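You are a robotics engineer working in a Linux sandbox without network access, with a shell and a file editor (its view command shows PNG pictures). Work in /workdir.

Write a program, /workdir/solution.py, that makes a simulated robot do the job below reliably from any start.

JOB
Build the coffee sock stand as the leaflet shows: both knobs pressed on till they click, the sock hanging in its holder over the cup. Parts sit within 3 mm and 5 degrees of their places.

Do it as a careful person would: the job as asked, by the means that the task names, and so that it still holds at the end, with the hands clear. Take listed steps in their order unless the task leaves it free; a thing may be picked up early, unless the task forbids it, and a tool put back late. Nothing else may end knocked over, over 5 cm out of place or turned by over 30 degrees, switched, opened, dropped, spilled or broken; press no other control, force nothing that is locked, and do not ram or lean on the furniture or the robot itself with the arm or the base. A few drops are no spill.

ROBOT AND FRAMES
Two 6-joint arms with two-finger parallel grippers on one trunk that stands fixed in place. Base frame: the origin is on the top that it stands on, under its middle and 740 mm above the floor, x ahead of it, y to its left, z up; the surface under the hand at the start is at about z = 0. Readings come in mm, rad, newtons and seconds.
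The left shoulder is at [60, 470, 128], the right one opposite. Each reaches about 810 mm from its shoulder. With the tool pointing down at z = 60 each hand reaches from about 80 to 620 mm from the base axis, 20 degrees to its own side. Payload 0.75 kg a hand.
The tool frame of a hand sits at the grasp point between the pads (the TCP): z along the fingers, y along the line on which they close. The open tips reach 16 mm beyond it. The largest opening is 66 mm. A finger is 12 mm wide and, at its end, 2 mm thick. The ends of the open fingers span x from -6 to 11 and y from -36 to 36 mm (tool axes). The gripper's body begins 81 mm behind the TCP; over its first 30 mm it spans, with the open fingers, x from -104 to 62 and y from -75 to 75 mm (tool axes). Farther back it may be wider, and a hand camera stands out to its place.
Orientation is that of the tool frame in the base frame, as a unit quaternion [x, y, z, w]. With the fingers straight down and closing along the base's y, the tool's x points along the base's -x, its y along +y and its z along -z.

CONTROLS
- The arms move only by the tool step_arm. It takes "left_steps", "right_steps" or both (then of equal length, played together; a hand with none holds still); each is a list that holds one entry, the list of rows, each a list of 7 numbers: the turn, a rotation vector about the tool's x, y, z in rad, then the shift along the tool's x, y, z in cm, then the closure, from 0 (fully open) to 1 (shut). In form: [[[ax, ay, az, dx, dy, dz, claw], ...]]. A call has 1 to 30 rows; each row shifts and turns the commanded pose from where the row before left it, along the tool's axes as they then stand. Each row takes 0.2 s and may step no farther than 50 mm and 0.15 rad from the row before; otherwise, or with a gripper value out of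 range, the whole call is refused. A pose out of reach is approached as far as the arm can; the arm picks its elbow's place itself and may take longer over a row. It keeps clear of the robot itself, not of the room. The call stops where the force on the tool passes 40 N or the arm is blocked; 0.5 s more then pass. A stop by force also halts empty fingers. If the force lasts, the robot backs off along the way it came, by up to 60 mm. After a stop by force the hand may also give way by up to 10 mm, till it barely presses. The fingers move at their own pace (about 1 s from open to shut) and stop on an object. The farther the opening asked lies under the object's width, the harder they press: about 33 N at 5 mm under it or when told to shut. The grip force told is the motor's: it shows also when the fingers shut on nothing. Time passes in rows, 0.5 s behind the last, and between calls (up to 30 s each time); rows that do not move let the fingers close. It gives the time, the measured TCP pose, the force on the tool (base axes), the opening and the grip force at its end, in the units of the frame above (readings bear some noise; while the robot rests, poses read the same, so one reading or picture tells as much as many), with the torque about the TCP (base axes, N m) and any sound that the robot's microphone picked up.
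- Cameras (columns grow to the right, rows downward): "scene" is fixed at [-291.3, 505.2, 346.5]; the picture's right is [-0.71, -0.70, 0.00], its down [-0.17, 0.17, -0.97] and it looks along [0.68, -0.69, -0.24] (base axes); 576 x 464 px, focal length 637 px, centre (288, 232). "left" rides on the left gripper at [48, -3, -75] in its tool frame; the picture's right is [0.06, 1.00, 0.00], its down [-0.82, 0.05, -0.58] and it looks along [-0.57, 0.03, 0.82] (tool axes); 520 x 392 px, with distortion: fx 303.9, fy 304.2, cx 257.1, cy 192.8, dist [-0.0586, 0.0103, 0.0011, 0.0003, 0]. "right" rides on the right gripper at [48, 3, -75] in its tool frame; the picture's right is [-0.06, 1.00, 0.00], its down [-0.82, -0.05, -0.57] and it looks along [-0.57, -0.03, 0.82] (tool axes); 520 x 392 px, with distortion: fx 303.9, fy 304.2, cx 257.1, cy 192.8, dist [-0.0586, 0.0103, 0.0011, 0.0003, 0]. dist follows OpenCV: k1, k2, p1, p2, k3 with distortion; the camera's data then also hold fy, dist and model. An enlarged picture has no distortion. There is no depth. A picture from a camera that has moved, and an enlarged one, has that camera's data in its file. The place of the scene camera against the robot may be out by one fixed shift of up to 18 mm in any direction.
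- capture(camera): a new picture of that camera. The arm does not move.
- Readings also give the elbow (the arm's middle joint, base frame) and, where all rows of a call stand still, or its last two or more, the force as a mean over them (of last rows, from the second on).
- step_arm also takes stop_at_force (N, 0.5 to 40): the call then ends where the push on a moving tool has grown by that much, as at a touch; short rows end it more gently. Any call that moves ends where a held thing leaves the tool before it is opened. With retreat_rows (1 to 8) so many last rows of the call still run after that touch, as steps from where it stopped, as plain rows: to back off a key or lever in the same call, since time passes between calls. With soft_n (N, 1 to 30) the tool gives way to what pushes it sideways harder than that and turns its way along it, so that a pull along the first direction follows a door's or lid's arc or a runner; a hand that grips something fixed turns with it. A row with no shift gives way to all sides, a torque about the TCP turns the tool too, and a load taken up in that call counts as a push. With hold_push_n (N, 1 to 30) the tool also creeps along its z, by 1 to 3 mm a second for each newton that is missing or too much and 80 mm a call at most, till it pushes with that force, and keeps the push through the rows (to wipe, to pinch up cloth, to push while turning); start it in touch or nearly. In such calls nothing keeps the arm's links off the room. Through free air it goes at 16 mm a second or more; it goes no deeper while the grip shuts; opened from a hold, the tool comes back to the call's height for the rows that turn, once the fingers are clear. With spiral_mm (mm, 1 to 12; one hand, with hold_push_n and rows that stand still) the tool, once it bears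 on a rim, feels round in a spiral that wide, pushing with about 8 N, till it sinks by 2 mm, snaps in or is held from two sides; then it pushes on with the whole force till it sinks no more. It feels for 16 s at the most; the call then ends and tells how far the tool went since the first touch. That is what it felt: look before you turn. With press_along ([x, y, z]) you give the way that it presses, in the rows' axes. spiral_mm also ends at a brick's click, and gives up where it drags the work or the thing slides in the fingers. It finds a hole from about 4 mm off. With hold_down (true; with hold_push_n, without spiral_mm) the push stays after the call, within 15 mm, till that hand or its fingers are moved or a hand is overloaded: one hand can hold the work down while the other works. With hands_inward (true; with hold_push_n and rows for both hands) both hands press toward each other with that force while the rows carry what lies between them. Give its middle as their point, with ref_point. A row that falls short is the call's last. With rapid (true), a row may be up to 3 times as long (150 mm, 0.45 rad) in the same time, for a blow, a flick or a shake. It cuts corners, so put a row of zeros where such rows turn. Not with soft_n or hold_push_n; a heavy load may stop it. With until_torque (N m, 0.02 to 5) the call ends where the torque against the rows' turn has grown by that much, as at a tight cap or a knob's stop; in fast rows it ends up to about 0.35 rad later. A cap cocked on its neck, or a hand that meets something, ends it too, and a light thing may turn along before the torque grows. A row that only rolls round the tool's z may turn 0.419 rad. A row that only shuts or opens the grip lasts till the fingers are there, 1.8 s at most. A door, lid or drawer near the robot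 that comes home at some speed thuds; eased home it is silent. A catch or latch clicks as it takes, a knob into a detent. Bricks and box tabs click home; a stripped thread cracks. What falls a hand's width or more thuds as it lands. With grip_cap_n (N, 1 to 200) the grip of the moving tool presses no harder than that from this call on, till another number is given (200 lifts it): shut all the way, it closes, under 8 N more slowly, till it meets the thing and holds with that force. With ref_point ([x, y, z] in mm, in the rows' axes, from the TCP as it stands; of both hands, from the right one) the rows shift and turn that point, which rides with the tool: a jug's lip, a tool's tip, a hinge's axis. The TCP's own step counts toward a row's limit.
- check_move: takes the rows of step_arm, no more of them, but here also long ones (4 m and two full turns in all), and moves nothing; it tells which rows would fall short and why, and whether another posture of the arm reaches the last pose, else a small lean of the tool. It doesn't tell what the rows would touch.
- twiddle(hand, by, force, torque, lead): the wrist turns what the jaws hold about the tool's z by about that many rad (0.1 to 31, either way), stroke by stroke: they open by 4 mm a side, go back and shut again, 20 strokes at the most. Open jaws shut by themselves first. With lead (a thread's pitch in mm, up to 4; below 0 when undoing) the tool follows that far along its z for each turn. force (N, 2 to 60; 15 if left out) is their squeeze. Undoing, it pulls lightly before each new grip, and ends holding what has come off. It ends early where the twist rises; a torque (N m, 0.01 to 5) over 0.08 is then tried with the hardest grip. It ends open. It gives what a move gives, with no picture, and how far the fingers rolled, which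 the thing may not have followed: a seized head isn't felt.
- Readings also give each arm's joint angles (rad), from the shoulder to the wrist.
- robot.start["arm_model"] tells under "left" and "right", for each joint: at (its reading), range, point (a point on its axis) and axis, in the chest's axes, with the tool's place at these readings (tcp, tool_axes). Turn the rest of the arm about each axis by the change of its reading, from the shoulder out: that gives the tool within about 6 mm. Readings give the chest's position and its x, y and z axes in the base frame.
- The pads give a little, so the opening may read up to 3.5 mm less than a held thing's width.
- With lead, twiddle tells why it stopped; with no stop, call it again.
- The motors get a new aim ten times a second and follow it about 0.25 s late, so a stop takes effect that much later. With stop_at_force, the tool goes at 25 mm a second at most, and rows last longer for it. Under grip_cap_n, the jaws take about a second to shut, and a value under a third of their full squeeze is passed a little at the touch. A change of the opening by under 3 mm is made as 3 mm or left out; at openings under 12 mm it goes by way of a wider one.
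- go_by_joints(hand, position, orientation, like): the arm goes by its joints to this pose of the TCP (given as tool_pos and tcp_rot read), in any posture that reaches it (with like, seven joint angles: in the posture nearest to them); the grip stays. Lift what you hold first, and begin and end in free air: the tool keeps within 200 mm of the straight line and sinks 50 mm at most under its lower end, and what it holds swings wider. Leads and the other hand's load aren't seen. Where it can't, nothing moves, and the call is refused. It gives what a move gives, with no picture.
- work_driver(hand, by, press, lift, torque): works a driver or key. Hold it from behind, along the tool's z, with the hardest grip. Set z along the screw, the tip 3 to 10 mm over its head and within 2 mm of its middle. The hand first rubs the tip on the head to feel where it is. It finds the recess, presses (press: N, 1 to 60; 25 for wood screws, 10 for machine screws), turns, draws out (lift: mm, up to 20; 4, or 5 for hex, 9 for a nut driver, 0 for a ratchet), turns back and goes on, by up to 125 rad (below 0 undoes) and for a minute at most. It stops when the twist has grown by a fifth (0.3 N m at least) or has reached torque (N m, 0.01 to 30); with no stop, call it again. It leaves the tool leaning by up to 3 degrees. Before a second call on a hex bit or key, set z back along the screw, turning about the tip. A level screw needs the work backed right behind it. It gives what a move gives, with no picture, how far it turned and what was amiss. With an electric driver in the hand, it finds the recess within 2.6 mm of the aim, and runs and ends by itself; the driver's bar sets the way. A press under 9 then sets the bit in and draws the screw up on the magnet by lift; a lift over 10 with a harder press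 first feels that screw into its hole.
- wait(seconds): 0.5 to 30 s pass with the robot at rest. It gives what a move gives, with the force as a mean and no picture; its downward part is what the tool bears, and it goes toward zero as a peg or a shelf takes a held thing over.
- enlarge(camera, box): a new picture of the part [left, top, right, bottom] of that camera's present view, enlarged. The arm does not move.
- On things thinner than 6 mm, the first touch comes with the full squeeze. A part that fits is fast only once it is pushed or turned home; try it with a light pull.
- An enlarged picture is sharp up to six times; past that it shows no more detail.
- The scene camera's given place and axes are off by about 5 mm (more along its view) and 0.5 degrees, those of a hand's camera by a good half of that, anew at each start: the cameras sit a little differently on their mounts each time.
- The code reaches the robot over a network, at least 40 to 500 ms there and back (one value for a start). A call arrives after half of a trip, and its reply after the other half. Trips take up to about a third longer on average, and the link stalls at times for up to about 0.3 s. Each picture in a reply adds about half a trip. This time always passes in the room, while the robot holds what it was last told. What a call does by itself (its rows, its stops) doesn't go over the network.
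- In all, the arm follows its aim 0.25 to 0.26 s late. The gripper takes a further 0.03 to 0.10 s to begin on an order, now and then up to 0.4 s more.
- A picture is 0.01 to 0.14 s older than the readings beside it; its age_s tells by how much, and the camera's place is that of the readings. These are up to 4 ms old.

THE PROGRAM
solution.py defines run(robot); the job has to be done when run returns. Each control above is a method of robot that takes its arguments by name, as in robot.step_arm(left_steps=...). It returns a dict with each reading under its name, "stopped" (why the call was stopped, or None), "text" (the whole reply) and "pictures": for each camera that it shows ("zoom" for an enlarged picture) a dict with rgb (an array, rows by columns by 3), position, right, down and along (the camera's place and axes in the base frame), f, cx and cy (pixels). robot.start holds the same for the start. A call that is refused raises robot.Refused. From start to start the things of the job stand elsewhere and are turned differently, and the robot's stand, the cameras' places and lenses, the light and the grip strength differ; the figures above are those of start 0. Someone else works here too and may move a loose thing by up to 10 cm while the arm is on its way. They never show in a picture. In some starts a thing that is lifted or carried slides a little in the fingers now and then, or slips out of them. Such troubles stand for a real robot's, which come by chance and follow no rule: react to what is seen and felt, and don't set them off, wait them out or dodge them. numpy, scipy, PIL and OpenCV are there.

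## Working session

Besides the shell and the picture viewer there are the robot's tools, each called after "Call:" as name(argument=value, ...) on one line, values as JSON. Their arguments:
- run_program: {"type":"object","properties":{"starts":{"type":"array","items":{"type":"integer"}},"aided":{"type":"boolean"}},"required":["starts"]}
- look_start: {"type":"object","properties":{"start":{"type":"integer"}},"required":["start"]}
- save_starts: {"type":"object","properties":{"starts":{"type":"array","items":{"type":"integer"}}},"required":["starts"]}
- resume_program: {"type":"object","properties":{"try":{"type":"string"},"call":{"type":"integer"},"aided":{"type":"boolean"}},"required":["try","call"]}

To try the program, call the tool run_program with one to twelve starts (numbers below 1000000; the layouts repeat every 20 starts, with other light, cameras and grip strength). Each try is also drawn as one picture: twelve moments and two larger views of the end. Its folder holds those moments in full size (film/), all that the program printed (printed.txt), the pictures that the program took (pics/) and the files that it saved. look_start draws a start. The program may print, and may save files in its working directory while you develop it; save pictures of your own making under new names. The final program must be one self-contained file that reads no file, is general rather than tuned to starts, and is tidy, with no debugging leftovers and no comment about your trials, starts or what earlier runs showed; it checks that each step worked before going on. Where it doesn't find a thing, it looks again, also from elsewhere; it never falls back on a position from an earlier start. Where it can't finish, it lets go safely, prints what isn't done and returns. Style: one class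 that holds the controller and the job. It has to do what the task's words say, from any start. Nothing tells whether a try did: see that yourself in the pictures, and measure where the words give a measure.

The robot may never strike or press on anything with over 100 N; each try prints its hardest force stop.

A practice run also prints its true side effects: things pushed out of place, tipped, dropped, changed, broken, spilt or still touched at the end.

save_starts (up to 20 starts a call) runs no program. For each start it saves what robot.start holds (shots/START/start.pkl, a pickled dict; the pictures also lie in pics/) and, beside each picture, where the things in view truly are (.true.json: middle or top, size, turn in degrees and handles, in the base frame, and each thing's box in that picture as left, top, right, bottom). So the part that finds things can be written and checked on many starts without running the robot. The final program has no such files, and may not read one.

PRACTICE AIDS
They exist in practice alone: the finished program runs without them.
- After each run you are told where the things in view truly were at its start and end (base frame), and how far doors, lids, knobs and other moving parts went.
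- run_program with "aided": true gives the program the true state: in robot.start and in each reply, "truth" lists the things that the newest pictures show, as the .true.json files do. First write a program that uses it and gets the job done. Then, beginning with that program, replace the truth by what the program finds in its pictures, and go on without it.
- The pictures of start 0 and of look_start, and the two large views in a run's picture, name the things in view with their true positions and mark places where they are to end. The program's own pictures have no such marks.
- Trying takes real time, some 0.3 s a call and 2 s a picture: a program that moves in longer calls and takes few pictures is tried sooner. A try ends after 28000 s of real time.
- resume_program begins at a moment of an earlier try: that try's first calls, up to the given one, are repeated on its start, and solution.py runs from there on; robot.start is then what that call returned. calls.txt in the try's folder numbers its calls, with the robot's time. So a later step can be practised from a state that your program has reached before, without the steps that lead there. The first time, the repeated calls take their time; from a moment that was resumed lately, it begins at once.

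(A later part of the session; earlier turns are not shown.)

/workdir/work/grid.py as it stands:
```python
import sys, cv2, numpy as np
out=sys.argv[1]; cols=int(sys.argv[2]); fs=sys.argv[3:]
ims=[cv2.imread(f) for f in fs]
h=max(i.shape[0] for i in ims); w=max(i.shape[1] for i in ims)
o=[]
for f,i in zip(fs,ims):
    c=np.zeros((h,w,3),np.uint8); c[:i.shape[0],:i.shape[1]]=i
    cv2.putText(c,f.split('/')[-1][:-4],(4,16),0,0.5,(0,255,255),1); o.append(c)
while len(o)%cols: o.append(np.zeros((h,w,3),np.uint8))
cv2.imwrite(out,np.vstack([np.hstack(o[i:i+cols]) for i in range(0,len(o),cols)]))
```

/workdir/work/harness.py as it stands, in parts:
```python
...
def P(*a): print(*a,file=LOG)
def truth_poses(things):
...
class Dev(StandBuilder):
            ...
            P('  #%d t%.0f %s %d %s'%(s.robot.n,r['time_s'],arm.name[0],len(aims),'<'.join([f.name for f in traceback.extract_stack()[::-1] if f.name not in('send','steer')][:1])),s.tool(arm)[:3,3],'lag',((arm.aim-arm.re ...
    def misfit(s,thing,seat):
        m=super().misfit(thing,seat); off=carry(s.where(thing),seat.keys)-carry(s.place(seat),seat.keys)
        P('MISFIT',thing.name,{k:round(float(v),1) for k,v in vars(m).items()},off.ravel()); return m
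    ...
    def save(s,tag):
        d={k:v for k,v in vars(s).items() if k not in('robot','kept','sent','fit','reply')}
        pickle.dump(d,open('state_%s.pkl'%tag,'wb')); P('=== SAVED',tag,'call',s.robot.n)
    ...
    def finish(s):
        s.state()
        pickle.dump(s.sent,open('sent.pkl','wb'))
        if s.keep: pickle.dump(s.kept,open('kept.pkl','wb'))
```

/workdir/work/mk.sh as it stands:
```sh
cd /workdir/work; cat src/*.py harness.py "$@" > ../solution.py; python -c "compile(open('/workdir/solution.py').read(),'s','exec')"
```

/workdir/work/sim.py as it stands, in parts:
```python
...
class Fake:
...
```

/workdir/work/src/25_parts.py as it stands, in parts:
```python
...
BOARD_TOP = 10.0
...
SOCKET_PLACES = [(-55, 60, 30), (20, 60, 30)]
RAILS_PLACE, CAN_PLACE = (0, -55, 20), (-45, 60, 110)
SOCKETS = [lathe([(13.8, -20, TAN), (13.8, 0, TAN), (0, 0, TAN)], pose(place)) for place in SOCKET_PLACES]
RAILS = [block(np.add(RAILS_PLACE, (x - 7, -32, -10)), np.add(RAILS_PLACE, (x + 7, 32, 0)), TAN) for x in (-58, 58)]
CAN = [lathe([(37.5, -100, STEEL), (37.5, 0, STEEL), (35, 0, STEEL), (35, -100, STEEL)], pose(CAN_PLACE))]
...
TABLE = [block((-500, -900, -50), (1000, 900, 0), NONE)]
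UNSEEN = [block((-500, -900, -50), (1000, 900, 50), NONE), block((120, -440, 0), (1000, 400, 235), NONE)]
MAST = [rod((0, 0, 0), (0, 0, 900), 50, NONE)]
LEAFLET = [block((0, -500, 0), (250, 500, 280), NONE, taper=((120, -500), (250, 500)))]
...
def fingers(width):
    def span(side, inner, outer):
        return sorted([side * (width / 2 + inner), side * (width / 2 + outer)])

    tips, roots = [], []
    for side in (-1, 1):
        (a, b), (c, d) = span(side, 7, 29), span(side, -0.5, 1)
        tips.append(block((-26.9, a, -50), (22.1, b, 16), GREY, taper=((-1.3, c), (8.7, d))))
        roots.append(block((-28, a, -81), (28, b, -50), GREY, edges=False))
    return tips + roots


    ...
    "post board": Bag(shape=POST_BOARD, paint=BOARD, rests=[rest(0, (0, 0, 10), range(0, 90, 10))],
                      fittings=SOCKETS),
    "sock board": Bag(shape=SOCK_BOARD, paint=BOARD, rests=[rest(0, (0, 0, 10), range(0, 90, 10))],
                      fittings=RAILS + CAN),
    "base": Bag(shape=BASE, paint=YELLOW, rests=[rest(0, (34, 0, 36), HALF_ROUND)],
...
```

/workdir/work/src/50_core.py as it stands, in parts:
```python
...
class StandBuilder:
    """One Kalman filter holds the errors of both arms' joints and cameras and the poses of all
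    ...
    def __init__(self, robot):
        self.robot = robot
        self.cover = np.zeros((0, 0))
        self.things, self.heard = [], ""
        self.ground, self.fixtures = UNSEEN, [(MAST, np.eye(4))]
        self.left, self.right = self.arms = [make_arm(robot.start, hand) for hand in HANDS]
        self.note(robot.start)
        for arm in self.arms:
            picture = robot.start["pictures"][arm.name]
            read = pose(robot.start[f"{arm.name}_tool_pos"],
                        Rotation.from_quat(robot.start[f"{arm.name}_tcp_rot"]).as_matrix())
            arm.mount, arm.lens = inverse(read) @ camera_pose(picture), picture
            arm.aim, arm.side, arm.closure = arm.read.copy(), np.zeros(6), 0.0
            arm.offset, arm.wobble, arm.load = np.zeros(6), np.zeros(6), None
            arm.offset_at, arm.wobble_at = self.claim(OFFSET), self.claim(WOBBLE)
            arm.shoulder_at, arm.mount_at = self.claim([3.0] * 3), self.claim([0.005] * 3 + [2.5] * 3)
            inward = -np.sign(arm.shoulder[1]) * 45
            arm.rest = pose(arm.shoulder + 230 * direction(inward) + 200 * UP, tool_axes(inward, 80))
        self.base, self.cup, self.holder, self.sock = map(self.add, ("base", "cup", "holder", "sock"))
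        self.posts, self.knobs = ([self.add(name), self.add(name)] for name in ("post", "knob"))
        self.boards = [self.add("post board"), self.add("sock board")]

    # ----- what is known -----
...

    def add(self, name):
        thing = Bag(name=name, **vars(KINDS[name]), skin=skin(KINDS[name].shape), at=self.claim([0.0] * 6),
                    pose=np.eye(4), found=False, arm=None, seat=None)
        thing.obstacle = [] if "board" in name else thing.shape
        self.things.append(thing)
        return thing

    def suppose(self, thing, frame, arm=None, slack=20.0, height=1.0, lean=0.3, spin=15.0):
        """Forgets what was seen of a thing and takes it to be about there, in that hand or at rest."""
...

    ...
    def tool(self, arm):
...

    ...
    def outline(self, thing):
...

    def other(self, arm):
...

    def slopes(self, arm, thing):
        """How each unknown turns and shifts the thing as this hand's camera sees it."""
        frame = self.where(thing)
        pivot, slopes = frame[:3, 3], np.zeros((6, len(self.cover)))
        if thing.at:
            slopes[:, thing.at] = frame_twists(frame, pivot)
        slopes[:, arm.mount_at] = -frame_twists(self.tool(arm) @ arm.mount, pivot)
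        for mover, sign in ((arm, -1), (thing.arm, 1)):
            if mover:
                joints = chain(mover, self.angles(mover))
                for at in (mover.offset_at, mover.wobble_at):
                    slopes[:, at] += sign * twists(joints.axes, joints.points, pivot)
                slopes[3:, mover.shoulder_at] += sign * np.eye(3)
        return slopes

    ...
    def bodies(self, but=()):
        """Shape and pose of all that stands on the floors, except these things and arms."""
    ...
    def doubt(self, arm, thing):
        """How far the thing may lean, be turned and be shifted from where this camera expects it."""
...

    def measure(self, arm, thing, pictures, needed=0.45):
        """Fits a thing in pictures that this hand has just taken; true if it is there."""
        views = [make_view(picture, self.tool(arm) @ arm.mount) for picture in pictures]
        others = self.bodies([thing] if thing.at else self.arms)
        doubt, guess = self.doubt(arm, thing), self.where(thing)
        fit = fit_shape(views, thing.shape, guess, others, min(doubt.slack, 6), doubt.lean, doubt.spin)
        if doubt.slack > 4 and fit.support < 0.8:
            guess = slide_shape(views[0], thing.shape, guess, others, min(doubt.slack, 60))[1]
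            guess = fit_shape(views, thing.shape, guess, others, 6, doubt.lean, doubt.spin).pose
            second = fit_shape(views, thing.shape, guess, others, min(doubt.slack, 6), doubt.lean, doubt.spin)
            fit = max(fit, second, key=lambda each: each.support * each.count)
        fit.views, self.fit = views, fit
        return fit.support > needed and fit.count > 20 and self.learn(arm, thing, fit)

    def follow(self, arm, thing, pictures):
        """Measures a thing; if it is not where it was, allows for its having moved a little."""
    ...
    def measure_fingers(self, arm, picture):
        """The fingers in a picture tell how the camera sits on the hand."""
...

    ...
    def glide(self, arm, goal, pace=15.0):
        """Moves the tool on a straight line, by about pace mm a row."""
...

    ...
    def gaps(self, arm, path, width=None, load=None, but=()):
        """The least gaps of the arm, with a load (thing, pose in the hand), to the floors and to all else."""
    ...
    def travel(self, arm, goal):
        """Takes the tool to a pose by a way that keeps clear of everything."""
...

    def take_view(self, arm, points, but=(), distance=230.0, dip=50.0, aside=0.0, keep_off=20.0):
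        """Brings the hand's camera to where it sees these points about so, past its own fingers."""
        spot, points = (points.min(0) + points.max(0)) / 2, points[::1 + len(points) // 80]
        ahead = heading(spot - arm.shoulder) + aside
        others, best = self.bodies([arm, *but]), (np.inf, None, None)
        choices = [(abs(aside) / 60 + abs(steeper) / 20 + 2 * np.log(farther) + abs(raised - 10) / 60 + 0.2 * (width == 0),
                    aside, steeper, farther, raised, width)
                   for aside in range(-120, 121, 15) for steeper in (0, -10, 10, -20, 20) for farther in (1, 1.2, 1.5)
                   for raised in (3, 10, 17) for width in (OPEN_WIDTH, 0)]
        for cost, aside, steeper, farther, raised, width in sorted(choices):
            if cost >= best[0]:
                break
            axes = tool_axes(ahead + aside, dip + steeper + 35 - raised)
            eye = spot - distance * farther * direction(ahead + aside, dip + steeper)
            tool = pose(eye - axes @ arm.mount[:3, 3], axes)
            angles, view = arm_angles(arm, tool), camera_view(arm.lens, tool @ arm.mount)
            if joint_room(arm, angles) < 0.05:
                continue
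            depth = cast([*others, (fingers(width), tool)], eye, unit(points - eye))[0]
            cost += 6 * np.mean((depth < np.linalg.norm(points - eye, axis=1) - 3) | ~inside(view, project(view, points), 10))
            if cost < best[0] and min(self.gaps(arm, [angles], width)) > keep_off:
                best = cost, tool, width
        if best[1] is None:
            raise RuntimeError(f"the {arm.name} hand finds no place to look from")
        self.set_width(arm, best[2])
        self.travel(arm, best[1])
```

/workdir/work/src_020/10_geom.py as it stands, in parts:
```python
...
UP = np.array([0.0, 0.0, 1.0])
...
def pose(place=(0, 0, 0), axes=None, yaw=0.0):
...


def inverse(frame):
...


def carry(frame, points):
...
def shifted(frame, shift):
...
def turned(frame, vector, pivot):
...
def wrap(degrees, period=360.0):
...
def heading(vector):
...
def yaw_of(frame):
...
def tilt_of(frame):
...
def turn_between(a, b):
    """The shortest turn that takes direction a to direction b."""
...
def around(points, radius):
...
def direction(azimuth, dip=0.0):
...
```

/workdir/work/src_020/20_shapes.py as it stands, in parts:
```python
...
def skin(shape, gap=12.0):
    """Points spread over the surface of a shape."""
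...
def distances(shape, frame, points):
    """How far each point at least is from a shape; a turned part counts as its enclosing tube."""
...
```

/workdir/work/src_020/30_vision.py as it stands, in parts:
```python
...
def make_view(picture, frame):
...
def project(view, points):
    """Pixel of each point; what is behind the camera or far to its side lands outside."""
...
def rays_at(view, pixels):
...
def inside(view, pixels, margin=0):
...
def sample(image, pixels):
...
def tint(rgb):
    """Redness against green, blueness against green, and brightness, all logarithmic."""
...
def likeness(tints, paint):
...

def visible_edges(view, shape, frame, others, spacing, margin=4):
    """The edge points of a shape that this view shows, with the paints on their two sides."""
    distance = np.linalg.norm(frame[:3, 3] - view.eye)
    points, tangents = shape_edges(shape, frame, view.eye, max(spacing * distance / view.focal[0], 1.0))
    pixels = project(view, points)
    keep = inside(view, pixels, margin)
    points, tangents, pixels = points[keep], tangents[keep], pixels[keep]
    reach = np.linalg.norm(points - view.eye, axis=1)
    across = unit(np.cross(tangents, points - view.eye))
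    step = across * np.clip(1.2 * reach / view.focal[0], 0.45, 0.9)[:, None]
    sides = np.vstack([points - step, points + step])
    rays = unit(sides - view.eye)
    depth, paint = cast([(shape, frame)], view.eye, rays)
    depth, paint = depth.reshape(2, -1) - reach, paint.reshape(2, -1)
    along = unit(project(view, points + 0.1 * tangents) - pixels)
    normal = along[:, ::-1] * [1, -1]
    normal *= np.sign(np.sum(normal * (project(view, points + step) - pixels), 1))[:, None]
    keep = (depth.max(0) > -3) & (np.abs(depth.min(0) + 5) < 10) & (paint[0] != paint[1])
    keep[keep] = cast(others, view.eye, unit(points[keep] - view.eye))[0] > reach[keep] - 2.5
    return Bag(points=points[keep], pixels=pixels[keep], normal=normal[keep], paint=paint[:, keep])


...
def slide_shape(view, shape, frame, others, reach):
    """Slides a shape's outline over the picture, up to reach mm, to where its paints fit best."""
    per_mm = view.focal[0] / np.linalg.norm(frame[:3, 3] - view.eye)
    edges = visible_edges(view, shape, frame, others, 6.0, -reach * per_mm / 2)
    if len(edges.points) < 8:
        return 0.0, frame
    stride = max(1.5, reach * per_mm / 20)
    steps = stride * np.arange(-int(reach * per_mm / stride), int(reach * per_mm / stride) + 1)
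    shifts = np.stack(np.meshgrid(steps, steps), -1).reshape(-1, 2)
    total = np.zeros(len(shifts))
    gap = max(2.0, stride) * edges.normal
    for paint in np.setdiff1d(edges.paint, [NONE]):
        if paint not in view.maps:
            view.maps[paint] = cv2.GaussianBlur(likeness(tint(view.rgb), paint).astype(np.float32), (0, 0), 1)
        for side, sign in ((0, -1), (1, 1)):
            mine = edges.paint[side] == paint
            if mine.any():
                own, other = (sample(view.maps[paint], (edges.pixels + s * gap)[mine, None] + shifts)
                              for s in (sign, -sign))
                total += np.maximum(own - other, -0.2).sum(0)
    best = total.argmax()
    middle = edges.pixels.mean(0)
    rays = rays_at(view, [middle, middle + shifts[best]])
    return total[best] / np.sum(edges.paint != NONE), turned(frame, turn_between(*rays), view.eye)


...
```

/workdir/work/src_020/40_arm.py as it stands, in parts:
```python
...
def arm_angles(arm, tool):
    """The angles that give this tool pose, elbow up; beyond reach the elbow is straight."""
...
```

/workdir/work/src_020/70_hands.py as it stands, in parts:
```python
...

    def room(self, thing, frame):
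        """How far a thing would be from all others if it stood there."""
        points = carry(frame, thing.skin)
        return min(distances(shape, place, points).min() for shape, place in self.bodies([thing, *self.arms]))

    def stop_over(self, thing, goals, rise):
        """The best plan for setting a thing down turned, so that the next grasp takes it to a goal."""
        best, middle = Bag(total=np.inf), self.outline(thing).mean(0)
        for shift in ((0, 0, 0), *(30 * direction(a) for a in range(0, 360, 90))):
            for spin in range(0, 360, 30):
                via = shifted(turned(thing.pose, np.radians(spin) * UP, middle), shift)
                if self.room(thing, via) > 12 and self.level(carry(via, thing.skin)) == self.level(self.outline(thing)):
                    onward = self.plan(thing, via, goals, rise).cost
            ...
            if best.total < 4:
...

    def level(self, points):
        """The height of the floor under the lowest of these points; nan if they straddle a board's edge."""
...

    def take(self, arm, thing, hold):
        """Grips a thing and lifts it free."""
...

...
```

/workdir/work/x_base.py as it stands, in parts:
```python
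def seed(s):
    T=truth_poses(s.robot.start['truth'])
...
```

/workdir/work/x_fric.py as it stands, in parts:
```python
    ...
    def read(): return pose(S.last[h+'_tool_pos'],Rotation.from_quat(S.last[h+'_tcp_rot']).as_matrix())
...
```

Call:
run_program(starts=[20,21,22,23,30,33], aided=true)

```text
start 20: the program ran to its end; ended at 11 s after 4 calls; force stops 0; side effects: none; picture: runs/021_start20/film.png
truly, at the start (base frame, mm): sock stand base middle [334.0, -108.0, 18.0], turned -91.0 degrees; turned post middle [350.0, 195.0, 121.0], turned -90.0 degrees; turned post middle [350.0, 120.0, 121.0], turned -90.0 degrees; sock holder middle [236.0, -350.0, 26.0], turned -86.0 degrees; coffee sock middle [350.0, -330.0, 71.0], turned -86.0 degrees; little enamel cup middle [276.0, 79.0, 39.0], turned -95.0 degrees; post knob middle [225.0, 205.0, 24.0], turned -90.0 degrees; post knob middle [283.0, 205.0, 24.0], turned -90.0 degrees; post board middle [290.0, 140.0, 15.0], turned -90.0 degrees; sock board middle [291.0, -346.0, 55.0], turned -86.0 degrees; sock stand leaflet middle [576.0, -15.0, 133.0], turned -85.0 degrees
truly, at the end (base frame, mm): sock stand base middle [334.0, -108.0, 18.0], turned -91.0 degrees; turned post middle [350.0, 195.0, 121.0], turned -90.0 degrees; turned post middle [350.0, 120.0, 121.0], turned -90.0 degrees; sock holder middle [236.0, -350.0, 26.0], turned -86.0 degrees; coffee sock middle [350.0, -330.0, 71.0], turned -86.0 degrees; little enamel cup middle [276.0, 79.0, 39.0], turned -95.0 degrees; post knob middle [225.0, 205.0, 24.0], turned -90.0 degrees; post knob middle [283.0, 205.0, 24.0], turned -90.0 degrees; sock board middle [291.0, -346.0, 55.0], turned -86.0 degrees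; post board middle [290.0, 140.0, 15.0], turned -90.0 degrees
i,j,0) for i in np.linspace(-150,150,7) for j in np.linspace(-150,150,7)]),[],400,65)
    ~~~~~~~~~~~^^^^^^^^^^^^^^^^^^^^^^^^^^^^^^^^^^^^^^^^^^^^^^^^^^^^^^^^^^^^^^^^^^^^^^^^^^^^^^^^^^^^^^^^^^^^^^^^^^^^^^^^^^^^^^^^^^^^^^^^^
  File "solution.py", line 1109, in take_view
    raise RuntimeError(f"the {arm.name} hand finds no place to look from")
RuntimeError: the left hand finds no place to look from

start 21: the program ran to its end; ended at 9 s after 4 calls; force stops 0; side effects: none; picture: runs/021_start21/film.png
truly, at the start (base frame, mm): sock stand base middle [222.0, -8.0, 18.0], turned -174.0 degrees; turned post middle [298.0, 239.0, 121.0], turned -90.0 degrees; turned post middle [298.0, 164.0, 121.0], turned -90.0 degrees; sock holder middle [199.0, -292.0, 26.0], turned -79.0 degrees; coffee sock middle [310.0, -260.0, 71.0], turned -79.0 degrees; little enamel cup middle [193.0, 141.0, 39.0], turned -90.0 degrees; post knob middle [173.0, 249.0, 24.0], turned -90.0 degrees; post knob middle [231.0, 249.0, 24.0], turned -90.0 degrees; post board middle [238.0, 184.0, 15.0], turned -90.0 degrees; sock stand leaflet middle [518.0, 76.0, 133.0], turned -95.0 degrees; sock board middle [253.0, -282.0, 55.0], turned -79.0 degrees
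truly, at the end (base frame, mm): sock stand base middle [222.0, -8.0, 18.0], turned -174.0 degrees; turned post middle [298.0, 239.0, 121.0], turned -90.0 degrees; turned post middle [298.0, 164.0, 121.0], turned -90.0 degrees; sock holder middle [199.0, -292.0, 26.0], turned -79.0 degrees; coffee sock middle [310.0, -260.0, 71.0], turned -79.0 degrees; little enamel cup middle [193.0, 141.0, 39.0], turned -90.0 degrees; post knob middle [173.0, 249.0, 24.0], turned -90.0 degrees; post knob middle [231.0, 249.0, 24.0], turned -90.0 degrees; sock board middle [253.0, -282.0, 55.0], turned -79.0 degrees; post board middle [238.0, 184.0, 15.0], turned -90.0 degrees; sock stand leaflet middle [518.0, 76.0, 133.0], turned -95.0 degrees
i,j,0) for i in np.linspace(-150,150,7) for j in np.linspace(-150,150,7)]),[],400,65)
    ~~~~~~~~~~~^^^^^^^^^^^^^^^^^^^^^^^^^^^^^^^^^^^^^^^^^^^^^^^^^^^^^^^^^^^^^^^^^^^^^^^^^^^^^^^^^^^^^^^^^^^^^^^^^^^^^^^^^^^^^^^^^^^^^^^^^
  File "solution.py", line 1109, in take_view
    raise RuntimeError(f"the {arm.name} hand finds no place to look from")
RuntimeError: the left hand finds no place to look from

start 22: the program ran to its end; ended at 9 s after 4 calls; force stops 0; side effects: none; picture: runs/021_start22/film.png
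truly, at the start (base frame, mm): sock stand base middle [320.0, -5.0, 18.0], turned -10.0 degrees; turned post middle [400.0, 295.0, 121.0], turned -90.0 degrees; turned post middle [400.0, 220.0, 121.0], turned -90.0 degrees; sock holder middle [304.0, -242.0, 26.0], turned -85.0 degrees; coffee sock middle [417.0, -221.0, 71.0], turned -85.0 degrees; little enamel cup middle [315.0, 222.0, 39.0], turned 103.0 degrees; post knob middle [275.0, 305.0, 24.0], turned -90.0 degrees; post knob middle [333.0, 305.0, 24.0], turned -90.0 degrees; sock board middle [359.0, -238.0, 55.0], turned -85.0 degrees; post board middle [340.0, 240.0, 15.0], turned -90.0 degrees; sock stand leaflet middle [674.0, 102.0, 133.0], turned -97.0 degrees
truly, at the end (base frame, mm): sock stand base middle [320.0, -5.0, 18.0], turned -10.0 degrees; turned post middle [400.0, 295.0, 121.0], turned -90.0 degrees; turned post middle [400.0, 220.0, 121.0], turned -90.0 degrees; sock holder middle [304.0, -242.0, 26.0], turned -85.0 degrees; coffee sock middle [417.0, -221.0, 71.0], turned -85.0 degrees; little enamel cup middle [315.0, 222.0, 39.0], turned 103.0 degrees; post knob middle [275.0, 305.0, 24.0], turned -90.0 degrees; post knob middle [333.0, 305.0, 24.0], turned -90.0 degrees; post board middle [340.0, 240.0, 15.0], turned -90.0 degrees; sock board middle [359.0, -238.0, 55.0], turned -85.0 degrees
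i,j,0) for i in np.linspace(-150,150,7) for j in np.linspace(-150,150,7)]),[],400,65)
    ~~~~~~~~~~~^^^^^^^^^^^^^^^^^^^^^^^^^^^^^^^^^^^^^^^^^^^^^^^^^^^^^^^^^^^^^^^^^^^^^^^^^^^^^^^^^^^^^^^^^^^^^^^^^^^^^^^^^^^^^^^^^^^^^^^^^
  File "solution.py", line 1109, in take_view
    raise RuntimeError(f"the {arm.name} hand finds no place to look from")
RuntimeError: the left hand finds no place to look from

start 23: the program ran to its end; ended at 11 s after 4 calls; force stops 0; side effects: none; picture: runs/021_start23/film.png
truly, at the start (base frame, mm): sock stand base middle [370.0, -61.0, 18.0], turned 157.0 degrees; turned post middle [405.0, 237.0, 121.0], turned -95.0 degrees; turned post middle [399.0, 162.0, 121.0], turned -95.0 degrees; sock holder middle [295.0, -300.0, 26.0], turned -90.0 degrees; coffee sock middle [410.0, -289.0, 71.0], turned -90.0 degrees; little enamel cup middle [278.0, 119.0, 39.0], turned -124.0 degrees; post knob middle [281.0, 256.0, 24.0], turned -95.0 degrees; post knob middle [312.0, 211.0, 24.0], turned -159.0 degrees; post board middle [341.0, 186.0, 15.0], turned -95.0 degrees; sock board middle [350.0, -300.0, 55.0], turned -90.0 degrees; sock stand leaflet middle [642.0, 42.0, 133.0], turned -84.0 degrees
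truly, at the end (base frame, mm): sock stand base middle [370.0, -61.0, 18.0], turned 157.0 degrees; turned post middle [405.0, 237.0, 121.0], turned -95.0 degrees; turned post middle [399.0, 162.0, 121.0], turned -95.0 degrees; sock holder middle [295.0, -300.0, 26.0], turned -90.0 degrees; coffee sock middle [410.0, -289.0, 71.0], turned -90.0 degrees; little enamel cup middle [278.0, 119.0, 39.0], turned -124.0 degrees; post knob middle [281.0, 256.0, 24.0], turned -95.0 degrees; post knob middle [312.0, 211.0, 24.0], turned -159.0 degrees; sock board middle [350.0, -300.0, 55.0], turned -90.0 degrees; post board middle [341.0, 186.0, 15.0], turned -95.0 degrees
i,j,0) for i in np.linspace(-150,150,7) for j in np.linspace(-150,150,7)]),[],400,65)
    ~~~~~~~~~~~^^^^^^^^^^^^^^^^^^^^^^^^^^^^^^^^^^^^^^^^^^^^^^^^^^^^^^^^^^^^^^^^^^^^^^^^^^^^^^^^^^^^^^^^^^^^^^^^^^^^^^^^^^^^^^^^^^^^^^^^^
  File "solution.py", line 1109, in take_view
    raise RuntimeError(f"the {arm.name} hand finds no place to look from")
RuntimeError: the left hand finds no place to look from

start 30: the program ran to its end; ended at 10 s after 4 calls; force stops 0; side effects: none; picture: runs/021_start30/film.png
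truly, at the start (base frame, mm): sock stand base middle [273.0, -11.0, 18.0], turned -29.0 degrees; turned post middle [350.0, 295.0, 121.0], turned -90.0 degrees; turned post middle [350.0, 220.0, 121.0], turned -90.0 degrees; sock holder middle [221.0, -289.0, 26.0], turned -87.0 degrees; coffee sock middle [351.0, -297.0, 68.0], turned 78.0 degrees; little enamel cup middle [245.0, 196.0, 39.0], turned -90.0 degrees; post knob middle [235.0, 277.0, 24.0], turned -77.0 degrees; post knob middle [283.0, 305.0, 24.0], turned -90.0 degrees; post board middle [290.0, 240.0, 15.0], turned -90.0 degrees; sock board middle [276.0, -286.0, 55.0], turned -87.0 degrees; sock stand leaflet middle [607.0, 101.0, 133.0], turned -91.0 degrees
truly, at the end (base frame, mm): sock stand base middle [273.0, -11.0, 18.0], turned -29.0 degrees; turned post middle [350.0, 295.0, 121.0], turned -90.0 degrees; turned post middle [350.0, 220.0, 121.0], turned -90.0 degrees; sock holder middle [221.0, -289.0, 26.0], turned -87.0 degrees; coffee sock middle [351.0, -297.0, 68.0], turned 78.0 degrees; little enamel cup middle [245.0, 196.0, 39.0], turned -90.0 degrees; post knob middle [235.0, 277.0, 24.0], turned -77.0 degrees; post knob middle [283.0, 305.0, 24.0], turned -90.0 degrees; sock board middle [276.0, -286.0, 55.0], turned -87.0 degrees; post board middle [290.0, 240.0, 15.0], turned -90.0 degrees
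i,j,0) for i in np.linspace(-150,150,7) for j in np.linspace(-150,150,7)]),[],400,65)
    ~~~~~~~~~~~^^^^^^^^^^^^^^^^^^^^^^^^^^^^^^^^^^^^^^^^^^^^^^^^^^^^^^^^^^^^^^^^^^^^^^^^^^^^^^^^^^^^^^^^^^^^^^^^^^^^^^^^^^^^^^^^^^^^^^^^^
  File "solution.py", line 1109, in take_view
    raise RuntimeError(f"the {arm.name} hand finds no place to look from")
RuntimeError: the left hand finds no place to look from

start 33: the program ran to its end; ended at 9 s after 4 calls; force stops 0; side effects: none; picture: runs/021_start33/film.png
truly, at the start (base frame, mm): sock stand base middle [290.0, 69.0, 18.0], turned 162.0 degrees; turned post middle [292.0, 332.0, 121.0], turned -91.0 degrees; turned post middle [291.0, 257.0, 121.0], turned -91.0 degrees; sock holder middle [184.0, -218.0, 26.0], turned -80.0 degrees; coffee sock middle [295.0, -186.0, 71.0], turned -80.0 degrees; little enamel cup middle [186.0, 235.0, 39.0], turned -91.0 degrees; post knob middle [217.0, 312.0, 24.0], turned 74.0 degrees; post knob middle [246.0, 264.0, 24.0], turned -16.0 degrees; post board middle [232.0, 278.0, 15.0], turned -91.0 degrees; sock stand leaflet middle [554.0, 174.0, 133.0], turned -94.0 degrees; sock board middle [238.0, -209.0, 55.0], turned -80.0 degrees
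truly, at the end (base frame, mm): sock stand base middle [290.0, 69.0, 18.0], turned 162.0 degrees; turned post middle [292.0, 332.0, 121.0], turned -91.0 degrees; turned post middle [291.0, 257.0, 121.0], turned -91.0 degrees; sock holder middle [184.0, -218.0, 26.0], turned -80.0 degrees; coffee sock middle [295.0, -186.0, 71.0], turned -80.0 degrees; little enamel cup middle [186.0, 235.0, 39.0], turned -91.0 degrees; post knob middle [217.0, 312.0, 24.0], turned 74.0 degrees; post knob middle [246.0, 264.0, 24.0], turned -16.0 degrees; post board middle [232.0, 278.0, 15.0], turned -91.0 degrees; sock board middle [238.0, -209.0, 55.0], turned -80.0 degrees; sock stand leaflet middle [554.0, 174.0, 133.0], turned -94.0 degrees
i,j,0) for i in np.linspace(-150,150,7) for j in np.linspace(-150,150,7)]),[],400,65)
    ~~~~~~~~~~~^^^^^^^^^^^^^^^^^^^^^^^^^^^^^^^^^^^^^^^^^^^^^^^^^^^^^^^^^^^^^^^^^^^^^^^^^^^^^^^^^^^^^^^^^^^^^^^^^^^^^^^^^^^^^^^^^^^^^^^^^
  File "solution.py", line 1109, in take_view
    raise RuntimeError(f"the {arm.name} hand finds no place to look from")
RuntimeError: the left hand finds no place to look from
```

```bash
cd /workdir/work; ls ../runs | tail -6; python grid.py g.png 4 ../runs/021_start{20,21,30,33}/v?.png; cat ../runs/021_start20/log.txt | cut -c1-150
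```

```text
021_start20
021_start21
021_start22
021_start23
021_start30
021_start33
#0 L fingers ok s0.97 n139 sl9 su4 [-0.2  0.3 -0.2] [-0.8 -4.3  2.5] -> (330.8 129.7 252.7) y179.9 t179.2
#0 R fingers ok s0.99 n147 sl9 su4 [-0.   0.   0.3] [ 2.  -2.1 -3.4] -> (316.9 -158.4 253.1) y-180.0 t179.2
  #1 t2 l 5 run [302.3 165.  286.9] lag [  0 -17   3   2   8   0] F [ 6 -7  4] w 66.0   
  #2 t5 l 12 travel [217.9 313.5 331.6] lag [-1  2  0  4 -2 -2] F [ 2 -3  6] w 66.0   
  #3 t7 r 5 run [ 288.4 -192.9  288.5] lag [  0 -20   9   0   3  -1] F [5 6 4] w 66.0   
  #4 t11 r 12 travel [ 218.5 -312.8  329.7] lag [-1 -1  0  0  1 -4] F [2 4 6] w 66.0   
Traceback (most recent call last):
  File "solution.py", line 1436, in run
    s.take_view(a,pose((300,y,0))[:3,3]+np.array([(i,j,0) for i in np.linspace(-150,150,7) for j in np.linspace(-150,150,7)]),[],400,65)
    ~~~~~~~~~~~^^^^^^^^^^^^^^^^^^^^^^^^^^^^^^^^^^^^^^^^^^^^^^^^^^^^^^^^^^^^^^^^^^^^^^^^^^^^^^^^^^^^^^^^^^^^^^^^^^^^^^^^^^^^^^^^^^^^^^^^^
  File "solution.py", line 1109, in take_view
    raise RuntimeError(f"the {arm.name} hand finds no place to look from")
RuntimeError: the left hand finds no place to look from
[ WARN:0@0.007] global loadsave.cpp:275 findDecoder imread_('../runs/021_start20/v?.png'): can't open/read file: check file path/integrity
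[ WARN:0@0.007] global loadsave.cpp:275 findDecoder imread_('../runs/021_start21/v?.png'): can't open/read file: check file path/integrity
[ WARN:0@0.007] global loadsave.cpp:275 findDecoder imread_('../runs/021_start30/v?.png'): can't open/read file: check file path/integrity
[ WARN:0@0.007] global loadsave.cpp:275 findDecoder imread_('../runs/021_start33/v?.png'): can't open/read file: check file path/integrity
Traceback (most recent call last):
  File "/workdir/work/grid.py", line 4, in <module>
    h=max(i.shape[0] for i in ims); w=max(i.shape[1] for i in ims)
  File "/workdir/work/grid.py", line 4, in <genexpr>
    h=max(i.shape[0] for i in ims); w=max(i.shape[1] for i in ims)
          ^^^^^^^
AttributeError: 'NoneType' object has no attribute 'shape'
```

View /workdir/work/g.png

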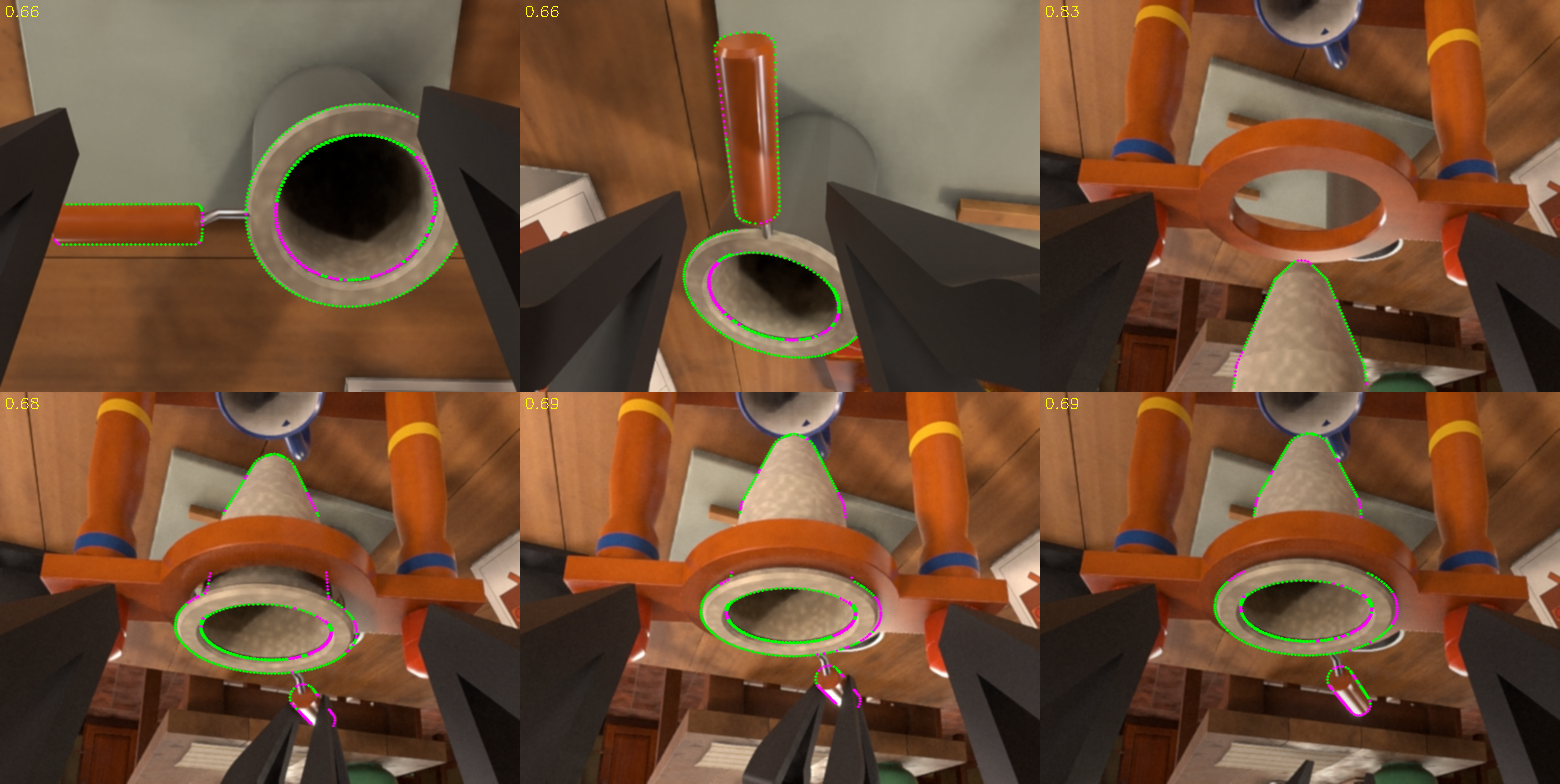

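```bash
cd /workdir/work; sed -i 's/block((120, -440, 0), (1000, 400, 235), NONE)/block((160, -380, 0), (1000, 380, 235), NONE)/' src/25_parts.py; cat > t17.py <<'E'
from sim import *
s=StandBuilder(Fake(0))
for a in s.arms: a.read=arm_angles(a,a.rest)
print([s.gaps(a,[a.read]) for a in s.arms])
s.set_width=lambda a,w: setattr(a,'width',w)
def steer(a,path): a.read=path[-1]; T=s.tool(a); print(a.name,len(path),T[:3,3],'dip',np.degrees(np.arcsin(-T[2,2])).round(),'az',heading(T[:3,0]).round(),a.width,s.gaps(a,path),a.read)
s.steer=steer
for a,ys in ((s.left,(-20,190)),(s.right,(-40,-290))):
    for y in ys:
        t=time.time(); s.take_view(a,pose((300,y,0))[:3,3]+np.array([(i,j,0) for i in np.linspace(-150,150,7) for j in np.linspace(-150,150,7)]),[],400,65); print(time.time()-t)
    s.travel(a,a.rest)
E
python t17.py
```

```text
[[np.float64(27.900000000000006), np.float64(244.935673784882)], [np.float64(27.900000000000006), np.float64(244.84264105474983)]]
left 6 [208.7 175.7 327.7] dip 80.0 az 116.0 66.0 [np.float64(27.900000000000006), np.float64(138.143679575677)] [-1.1 -1.5  1.2 -0.   1.7  0. ]
0.19858503341674805
left 5 [223.8 285.2 287.7] dip 90.0 az 131.0 66.0 [np.float64(27.900000000000006), np.float64(147.25177900356533)] [-0.8 -1.7  1.5 -0.   1.8  0. ]
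0.0897378921508789
left 3 [222.6 307.4 327.9] dip 80.0 az 135.0 66.0 [np.float64(27.900000000000006), np.float64(229.95454713602942)] [-0.8 -1.9  1.5 -0.   1.7  0. ]
right 8 [ 237.8 -156.   282.6] dip 83.0 az -119.0 66.0 [np.float64(23.125577281534092), np.float64(150.66710174629074)] [ 1.1 -1.3  1.1 -0.   1.9 -0. ]
0.08993744850158691
right 10 [ 196.  -370.7  282.6] dip 83.0 az -143.0 66.0 [np.float64(24.005594446057145), np.float64(154.5811251129323)] [ 0.6 -1.9  1.7 -0.   1.9 -0. ]
0.12871551513671875
right 5 [ 222.4 -307.4  327.9] dip 80.0 az -135.0 66.0 [np.float64(27.900000000000006), np.float64(244.84264105474983)] [ 0.8 -1.9  1.5 -0.   1.7  0. ]
```

```bash
cd /workdir/work; grep -h "take\b" ../runs/017_start8/log.txt ../runs/020_start8/log.txt | tail -3 | cut -c1-150; grep -h -E "PLAN|set_width" ../runs/017_start8/log.txt ../runs/020_start8/log.txt | cut -c1-140 | grep -A3 "PLAN cup"; python - <<'E'
s=open('src/30_vision.py').read()
s=s.replace('''def visible_edges(''','''def paint_map(view, paint):
    if paint not in view.maps:
        view.maps[paint] = cv2.GaussianBlur(likeness(tint(view.rgb), paint).astype(np.float32), (0, 0), 1)
    return view.maps[paint]


def visible_edges(''',1)
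s=s.replace('''        if paint not in view.maps:
            view.maps[paint] = cv2.GaussianBlur(likeness(tint(view.rgb), paint).astype(np.float32), (0, 0), 1)
        for side''','''        for side''')
s=s.replace("sample(view.maps[paint], (edges","sample(paint_map(view, paint), (edges")
s=s.replace('''    return total[best] / np.sum(edges.paint != NONE), turned(frame, turn_between(*rays), view.eye)
''','''    return total[best] / (np.sum(edges.paint != NONE) + 10), turned(frame, turn_between(*rays), view.eye)


def on_level(view, rays, height):
    return view.eye + rays * (height - view.eye[2]) / np.minimum(rays[..., 2:], -1e-3)


def search_shape(view, thing, rest, others, middle, radius):
    """Tries a thing, resting so, wherever the picture shows its paint about the middle.
    Gives the score and pose of each try."""
    height, tries = carry(rest.pose, rest.mark)[2] + BOARD_TOP / 2, []
    patches = np.argwhere(paint_map(view, thing.paint) > 0.35)[:, ::-1]
    spots = on_level(view, rays_at(view, patches), height) if len(patches) else np.zeros((0, 3))
    spots = spots[np.linalg.norm((spots - middle)[:, :2], axis=1) < radius]
    for tile in 45 * np.unique(np.round(spots[:, :2] / 45), axis=0):
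        for yaw in rest.yaws:
            frame = pose(yaw=yaw) @ rest.pose
            frame = shifted(frame, (*tile, height) - carry(frame, rest.mark))
            score, slid = slide_shape(view, thing.shape, frame, others, 30)
            spot = on_level(view, carry(slid, rest.mark) - view.eye, height)
            tries.append(Bag(score=score, pose=shifted(frame, spot - (*tile, height)), rest=rest))
    return tries
''')
open('src/30_vision.py','w').write(s)

s=open('src/50_core.py').read()
s=s.replace("def measure(self, arm, thing, pictures, needed=0.45):","def measure(self, arm, thing, pictures, needed=0.45, reach=60.0):")
s=s.replace("min(doubt.slack, 60))[1]","min(doubt.slack, reach))[1]")
s=s.replace('''    def take_view(self''','''    def park(self, arm):
        if np.linalg.norm((self.tool(arm) - arm.rest)[:3, 3]) > 30:
            self.travel(arm, arm.rest)

    def take_view(self''')
s=s.replace('''    def slopes(self, arm, thing):''','''    def nearer(self, place):
        return min(self.arms, key=lambda arm: np.linalg.norm(place - arm.shoulder))

    def slopes(self, arm, thing):''')
open('src/50_core.py','w').write(s)

s=open('src/70_hands.py').read()
a=s.index('    def room('); b=s.index('    def stop_over(')
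room=s[a:b]; s=s[:a]+s[b:]
a=s.index('    def level('); b=s.index('    def take(')
s=s[:a]+s[b:]
s=s.replace("self.level(carry(via, thing.skin)) == self.level(self.outline(thing))","self.level(thing, via, 5) == self.level(thing, thing.pose)")
open('src/70_hands.py','w').write(s)
open('src/60_find.py','w').write('''    # ----- finding -----

'''+room+'''    def level(self, thing, frame, margin=0.0):
        """The height of the floor under a thing standing there; nan if it straddles a board's edge."""
        points = carry(frame, thing.skin)
        foot = points[points[:, 2] < points[:, 2].min() + 2] * [1, 1, 0] + UP * BOARD_TOP / 2
        gaps = np.min([distances(board.shape, board.pose, foot) for board in self.boards], 0)
        return BOARD_TOP if gaps.max() < -0.8 * margin else 0.0 if gaps.min() > margin else np.nan

    def lay(self, thing):
        """Takes a thing to rest on the floor beneath it, if that is how it was seen."""
        level, rest = self.level(thing, thing.pose), thing.rest
        frame = turned(thing.pose, turn_between(thing.pose[:3, :3] @ rest.pose[2, :3], UP), thing.pose[:3, 3])
        frame[2, 3] = level + rest.pose[2, 3]
        if np.abs(carry(frame, thing.skin) - self.outline(thing)).max() < 7 + rest.play:
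            self.suppose(thing, frame, slack=5, height=rest.play, lean=0.5 * rest.play, spin=4)

    def spot(self, arm, thing, picture, middle, radius):
        """Searches a whole picture for a thing, and tests the likeliest places in enlarged ones."""
        view, others = make_view(picture, self.tool(arm) @ arm.mount), self.bodies([thing])
        tries = [each for rest in thing.rests for each in search_shape(view, thing, rest, others, middle, radius)]
        tested, low = [], thing.skin[:, 2].max() < 40 and np.ptp(thing.skin[:, 1]) > 110
        for each in sorted(tries, key=lambda each: -each.score):
            if each.score < 0.12 or len(tested) == 3:
                break
            points = carry(each.pose, thing.skin)
            if (inside(view, project(view, points)).mean() < 0.9
                    or any(np.abs(points - earlier).max() < 25 for earlier in tested)
                    or any(np.linalg.norm((each.pose - twin.pose)[:2, 3]) < 20
                           for twin in self.things if twin.found and twin.name == thing.name)):
                continue
            tested.append(points)
            self.suppose(thing, shifted(each.pose, -low * BOARD_TOP / 2 * UP), slack=40, spin=15,
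                         height=1 if low else 5 + each.rest.play, lean=0.3 if low else 1)
            thing.score = each.score
            if self.measure(arm, thing, [self.picture(arm, around(points, 20))], 0.55, 15):
                thing.found, thing.rest = True, each.rest
                return

    def find(self, things, near=None):
        """Looks over the table from one place after another till these things are found."""
        patch = np.array([(x, y, 0) for x in range(-150, 151, 50) for y in range(-150, 151, 50)])
        places = [(self.left, (300, -20, 0)), (self.left, (300, 190, 0)),
                  (self.right, (300, -290, 0)), (self.right, (300, -40, 0))]
        if near is not None:
            places.insert(0, (self.nearer(near), near * [1, 1, 0]))
        for aside, dip in ((0, 65), (40, 55), (-40, 55)):
            for arm, place in places:
                self.park(self.other(arm))
                self.take_view(arm, place + patch, (), 400, dip, aside)
                picture = self.picture(arm)
                for thing in things:
                    carried = [each.pose[:3, 3] for each in thing.carries if each.found]
                    if not thing.found and len(carried) == len(thing.carries):
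                        self.spot(arm, thing, picture, *((np.mean(carried, 0), 140) if carried else (place, 230)))
                if all(thing.found for thing in things):
                    return
        raise RuntimeError("not found: " + ", ".join(thing.name for thing in things if not thing.found))

    def survey(self):
        """Finds the kit, then lets both hands look at the base, which tells how their joints read."""
        for arm in self.arms:
            self.measure_fingers(arm, arm.lens)
            self.glide(arm, shifted(self.tool(arm), 40 * UP - 50 * direction(np.degrees(arm.read[0]))))
            self.park(arm)
        self.find([self.base, *self.posts, self.cup, *self.knobs, self.holder, self.sock, *self.boards])
        for board in self.boards:
            quarters = [board.pose @ pose(yaw=yaw) for yaw in range(0, 360, 90)]
            frame = min(quarters, key=lambda frame: sum(
                np.linalg.norm(carry(frame, board.places) - each.pose[:3, 3], axis=1).min() for each in board.carries))
            board.obstacle = [Bag(**{**vars(part), "frame": inverse(board.pose) @ frame @ part.frame})
                              for part in board.fittings]
        farthest = max(self.outline(thing)[:, 0].max() for thing in (self.base, *self.boards))
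        self.fixtures.append((LEAFLET, pose((farthest + 15, 0, 0))))
        self.ground = TABLE
        for arm in self.arms[::-1]:
            self.park(self.other(arm))
            for aside in (-35, 35):
                self.take_view(arm, self.outline(self.base), [self.base], 270, 55, aside)
                picture = self.picture(arm)
                self.measure_fingers(arm, picture)
                self.follow(arm, self.base, [picture])
        for thing in (*self.posts, self.cup, *self.knobs, self.holder, self.sock):
            self.lay(thing)
        self.posts.sort(key=lambda post: abs(post.pose[1, 3] - self.base.pose[1, 3]))

''')
s=open('src/50_core.py').read()
s=s.replace('''        self.boards = [self.add("post board"), self.add("sock board")]
''','''        self.boards = [self.add("post board", tuple(self.posts)), self.add("sock board", (self.holder, self.sock))]
''')
s=s.replace("def add(self, name):","def add(self, name, carries=()):").replace("found=False, arm=None, seat=None)","found=False, arm=None, seat=None, carries=carries)")
s=s.replace('''thing.obstacle = [] if "board" in name else thing.shape''','''thing.obstacle = [] if carries else thing.shape''')
s=s.replace('''        return min(distances(shape, place, points).min() for shape, place in self.bodies([thing, *self.arms]))''','''XX''')
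open('src/50_core.py','w').write(s)
s=open('src/25_parts.py').read()
s=s.replace("fittings=SOCKETS)","fittings=SOCKETS, places=SOCKET_PLACES)").replace("fittings=RAILS + CAN)","fittings=RAILS + CAN, places=[RAILS_PLACE, CAN_PLACE])")
open('src/25_parts.py','w').write(s)

s=open('harness.py').read()
a=s.index('def seed(s)'); s=s[:a]
s=s.replace('''    def misfit(s''','''    def spot(s,arm,thing,picture,*a):
        t=time.time(); s.views=getattr(s,'views',[])
        if not any(v['pic'] is picture for v in s.views):
            s.views.append(dict(pic=picture,arm=arm.name,n=s.robot.n,cam=s.tool(arm)@arm.mount,tool={a.name:s.tool(a) for a in s.arms},width={a.name:a.width for a in s.arms})); cv2.imwrite('v%03d.png'%s.robot.n,picture['rgb'][:,:,::-1])
        thing.score=0; super().spot(arm,thing,picture,*a); P('SPOT',thing.name,thing.found,'score %.2f %.1fs'%(thing.score,time.time()-t))
    def misfit(s''')
s=s.replace("'sent','fit','reply')","'sent','fit','reply','views')")
s=s.replace("        pickle.dump(s.sent,open('sent.pkl','wb'))\n","        pickle.dump(s.sent,open('sent.pkl','wb')); pickle.dump(getattr(s,'views',[]),open('views.pkl','wb'))\n")
open('harness.py','w').write(s)
E
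cat > x_sur.py <<'E'
def run(robot):
    s=Dev(robot)
    try: s.survey()
    except Exception: P(traceback.format_exc()); print(traceback.format_exc()[-200:])
    T=truth_poses(robot.start['truth'])
    for t in s.things:
        c={'post':T.get('posts'),'knob':T.get('knobs'),'post board':[T.get('pboard')],'sock board':[T.get('sboard')]}.get(t.name,[T.get(t.name)])
        if t.found and c and c[0] is not None:
            b=min(c,key=lambda f:np.linalg.norm((f-t.pose)[:3,3])); P('ERR',t.name,(t.pose-b)[:3,3],round(wrap(yaw_of(t.pose)-yaw_of(b)),1) if t.name not in('post','knob') else '',round(tilt_of(t.pose),1))
    s.finish()
E
sh mk.sh x_sur.py
```

```text
    raise RuntimeError(f"no way to take the {thing.name} to its place")
RuntimeError: no way to take the cup to its place
PLAN cup none 0.3s
PLAN holder right cost 0.3 az -72 dip 75 [ 1.  -1.5  2.2 -0.2  1.   2.4] az 34 dip 75 [ 1.2 -1.2  1.3 -0.1  1.3  0.6] 0.3s
  #228 t328 r 7 set_width [ 190.  -348.7  147.2] lag [ 8  2  3 -5  6 10] F [3 4 3] w 33.8   
  #236 t343 r 7 set_width [ 204.8 -300.8   34.6] lag [-8 18  3  3  2 -6] F [0 1 2] w 14.0   
Traceback (most recent call last):
  File "<stdin>", line 160, in <module>
ValueError: substring not found
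```

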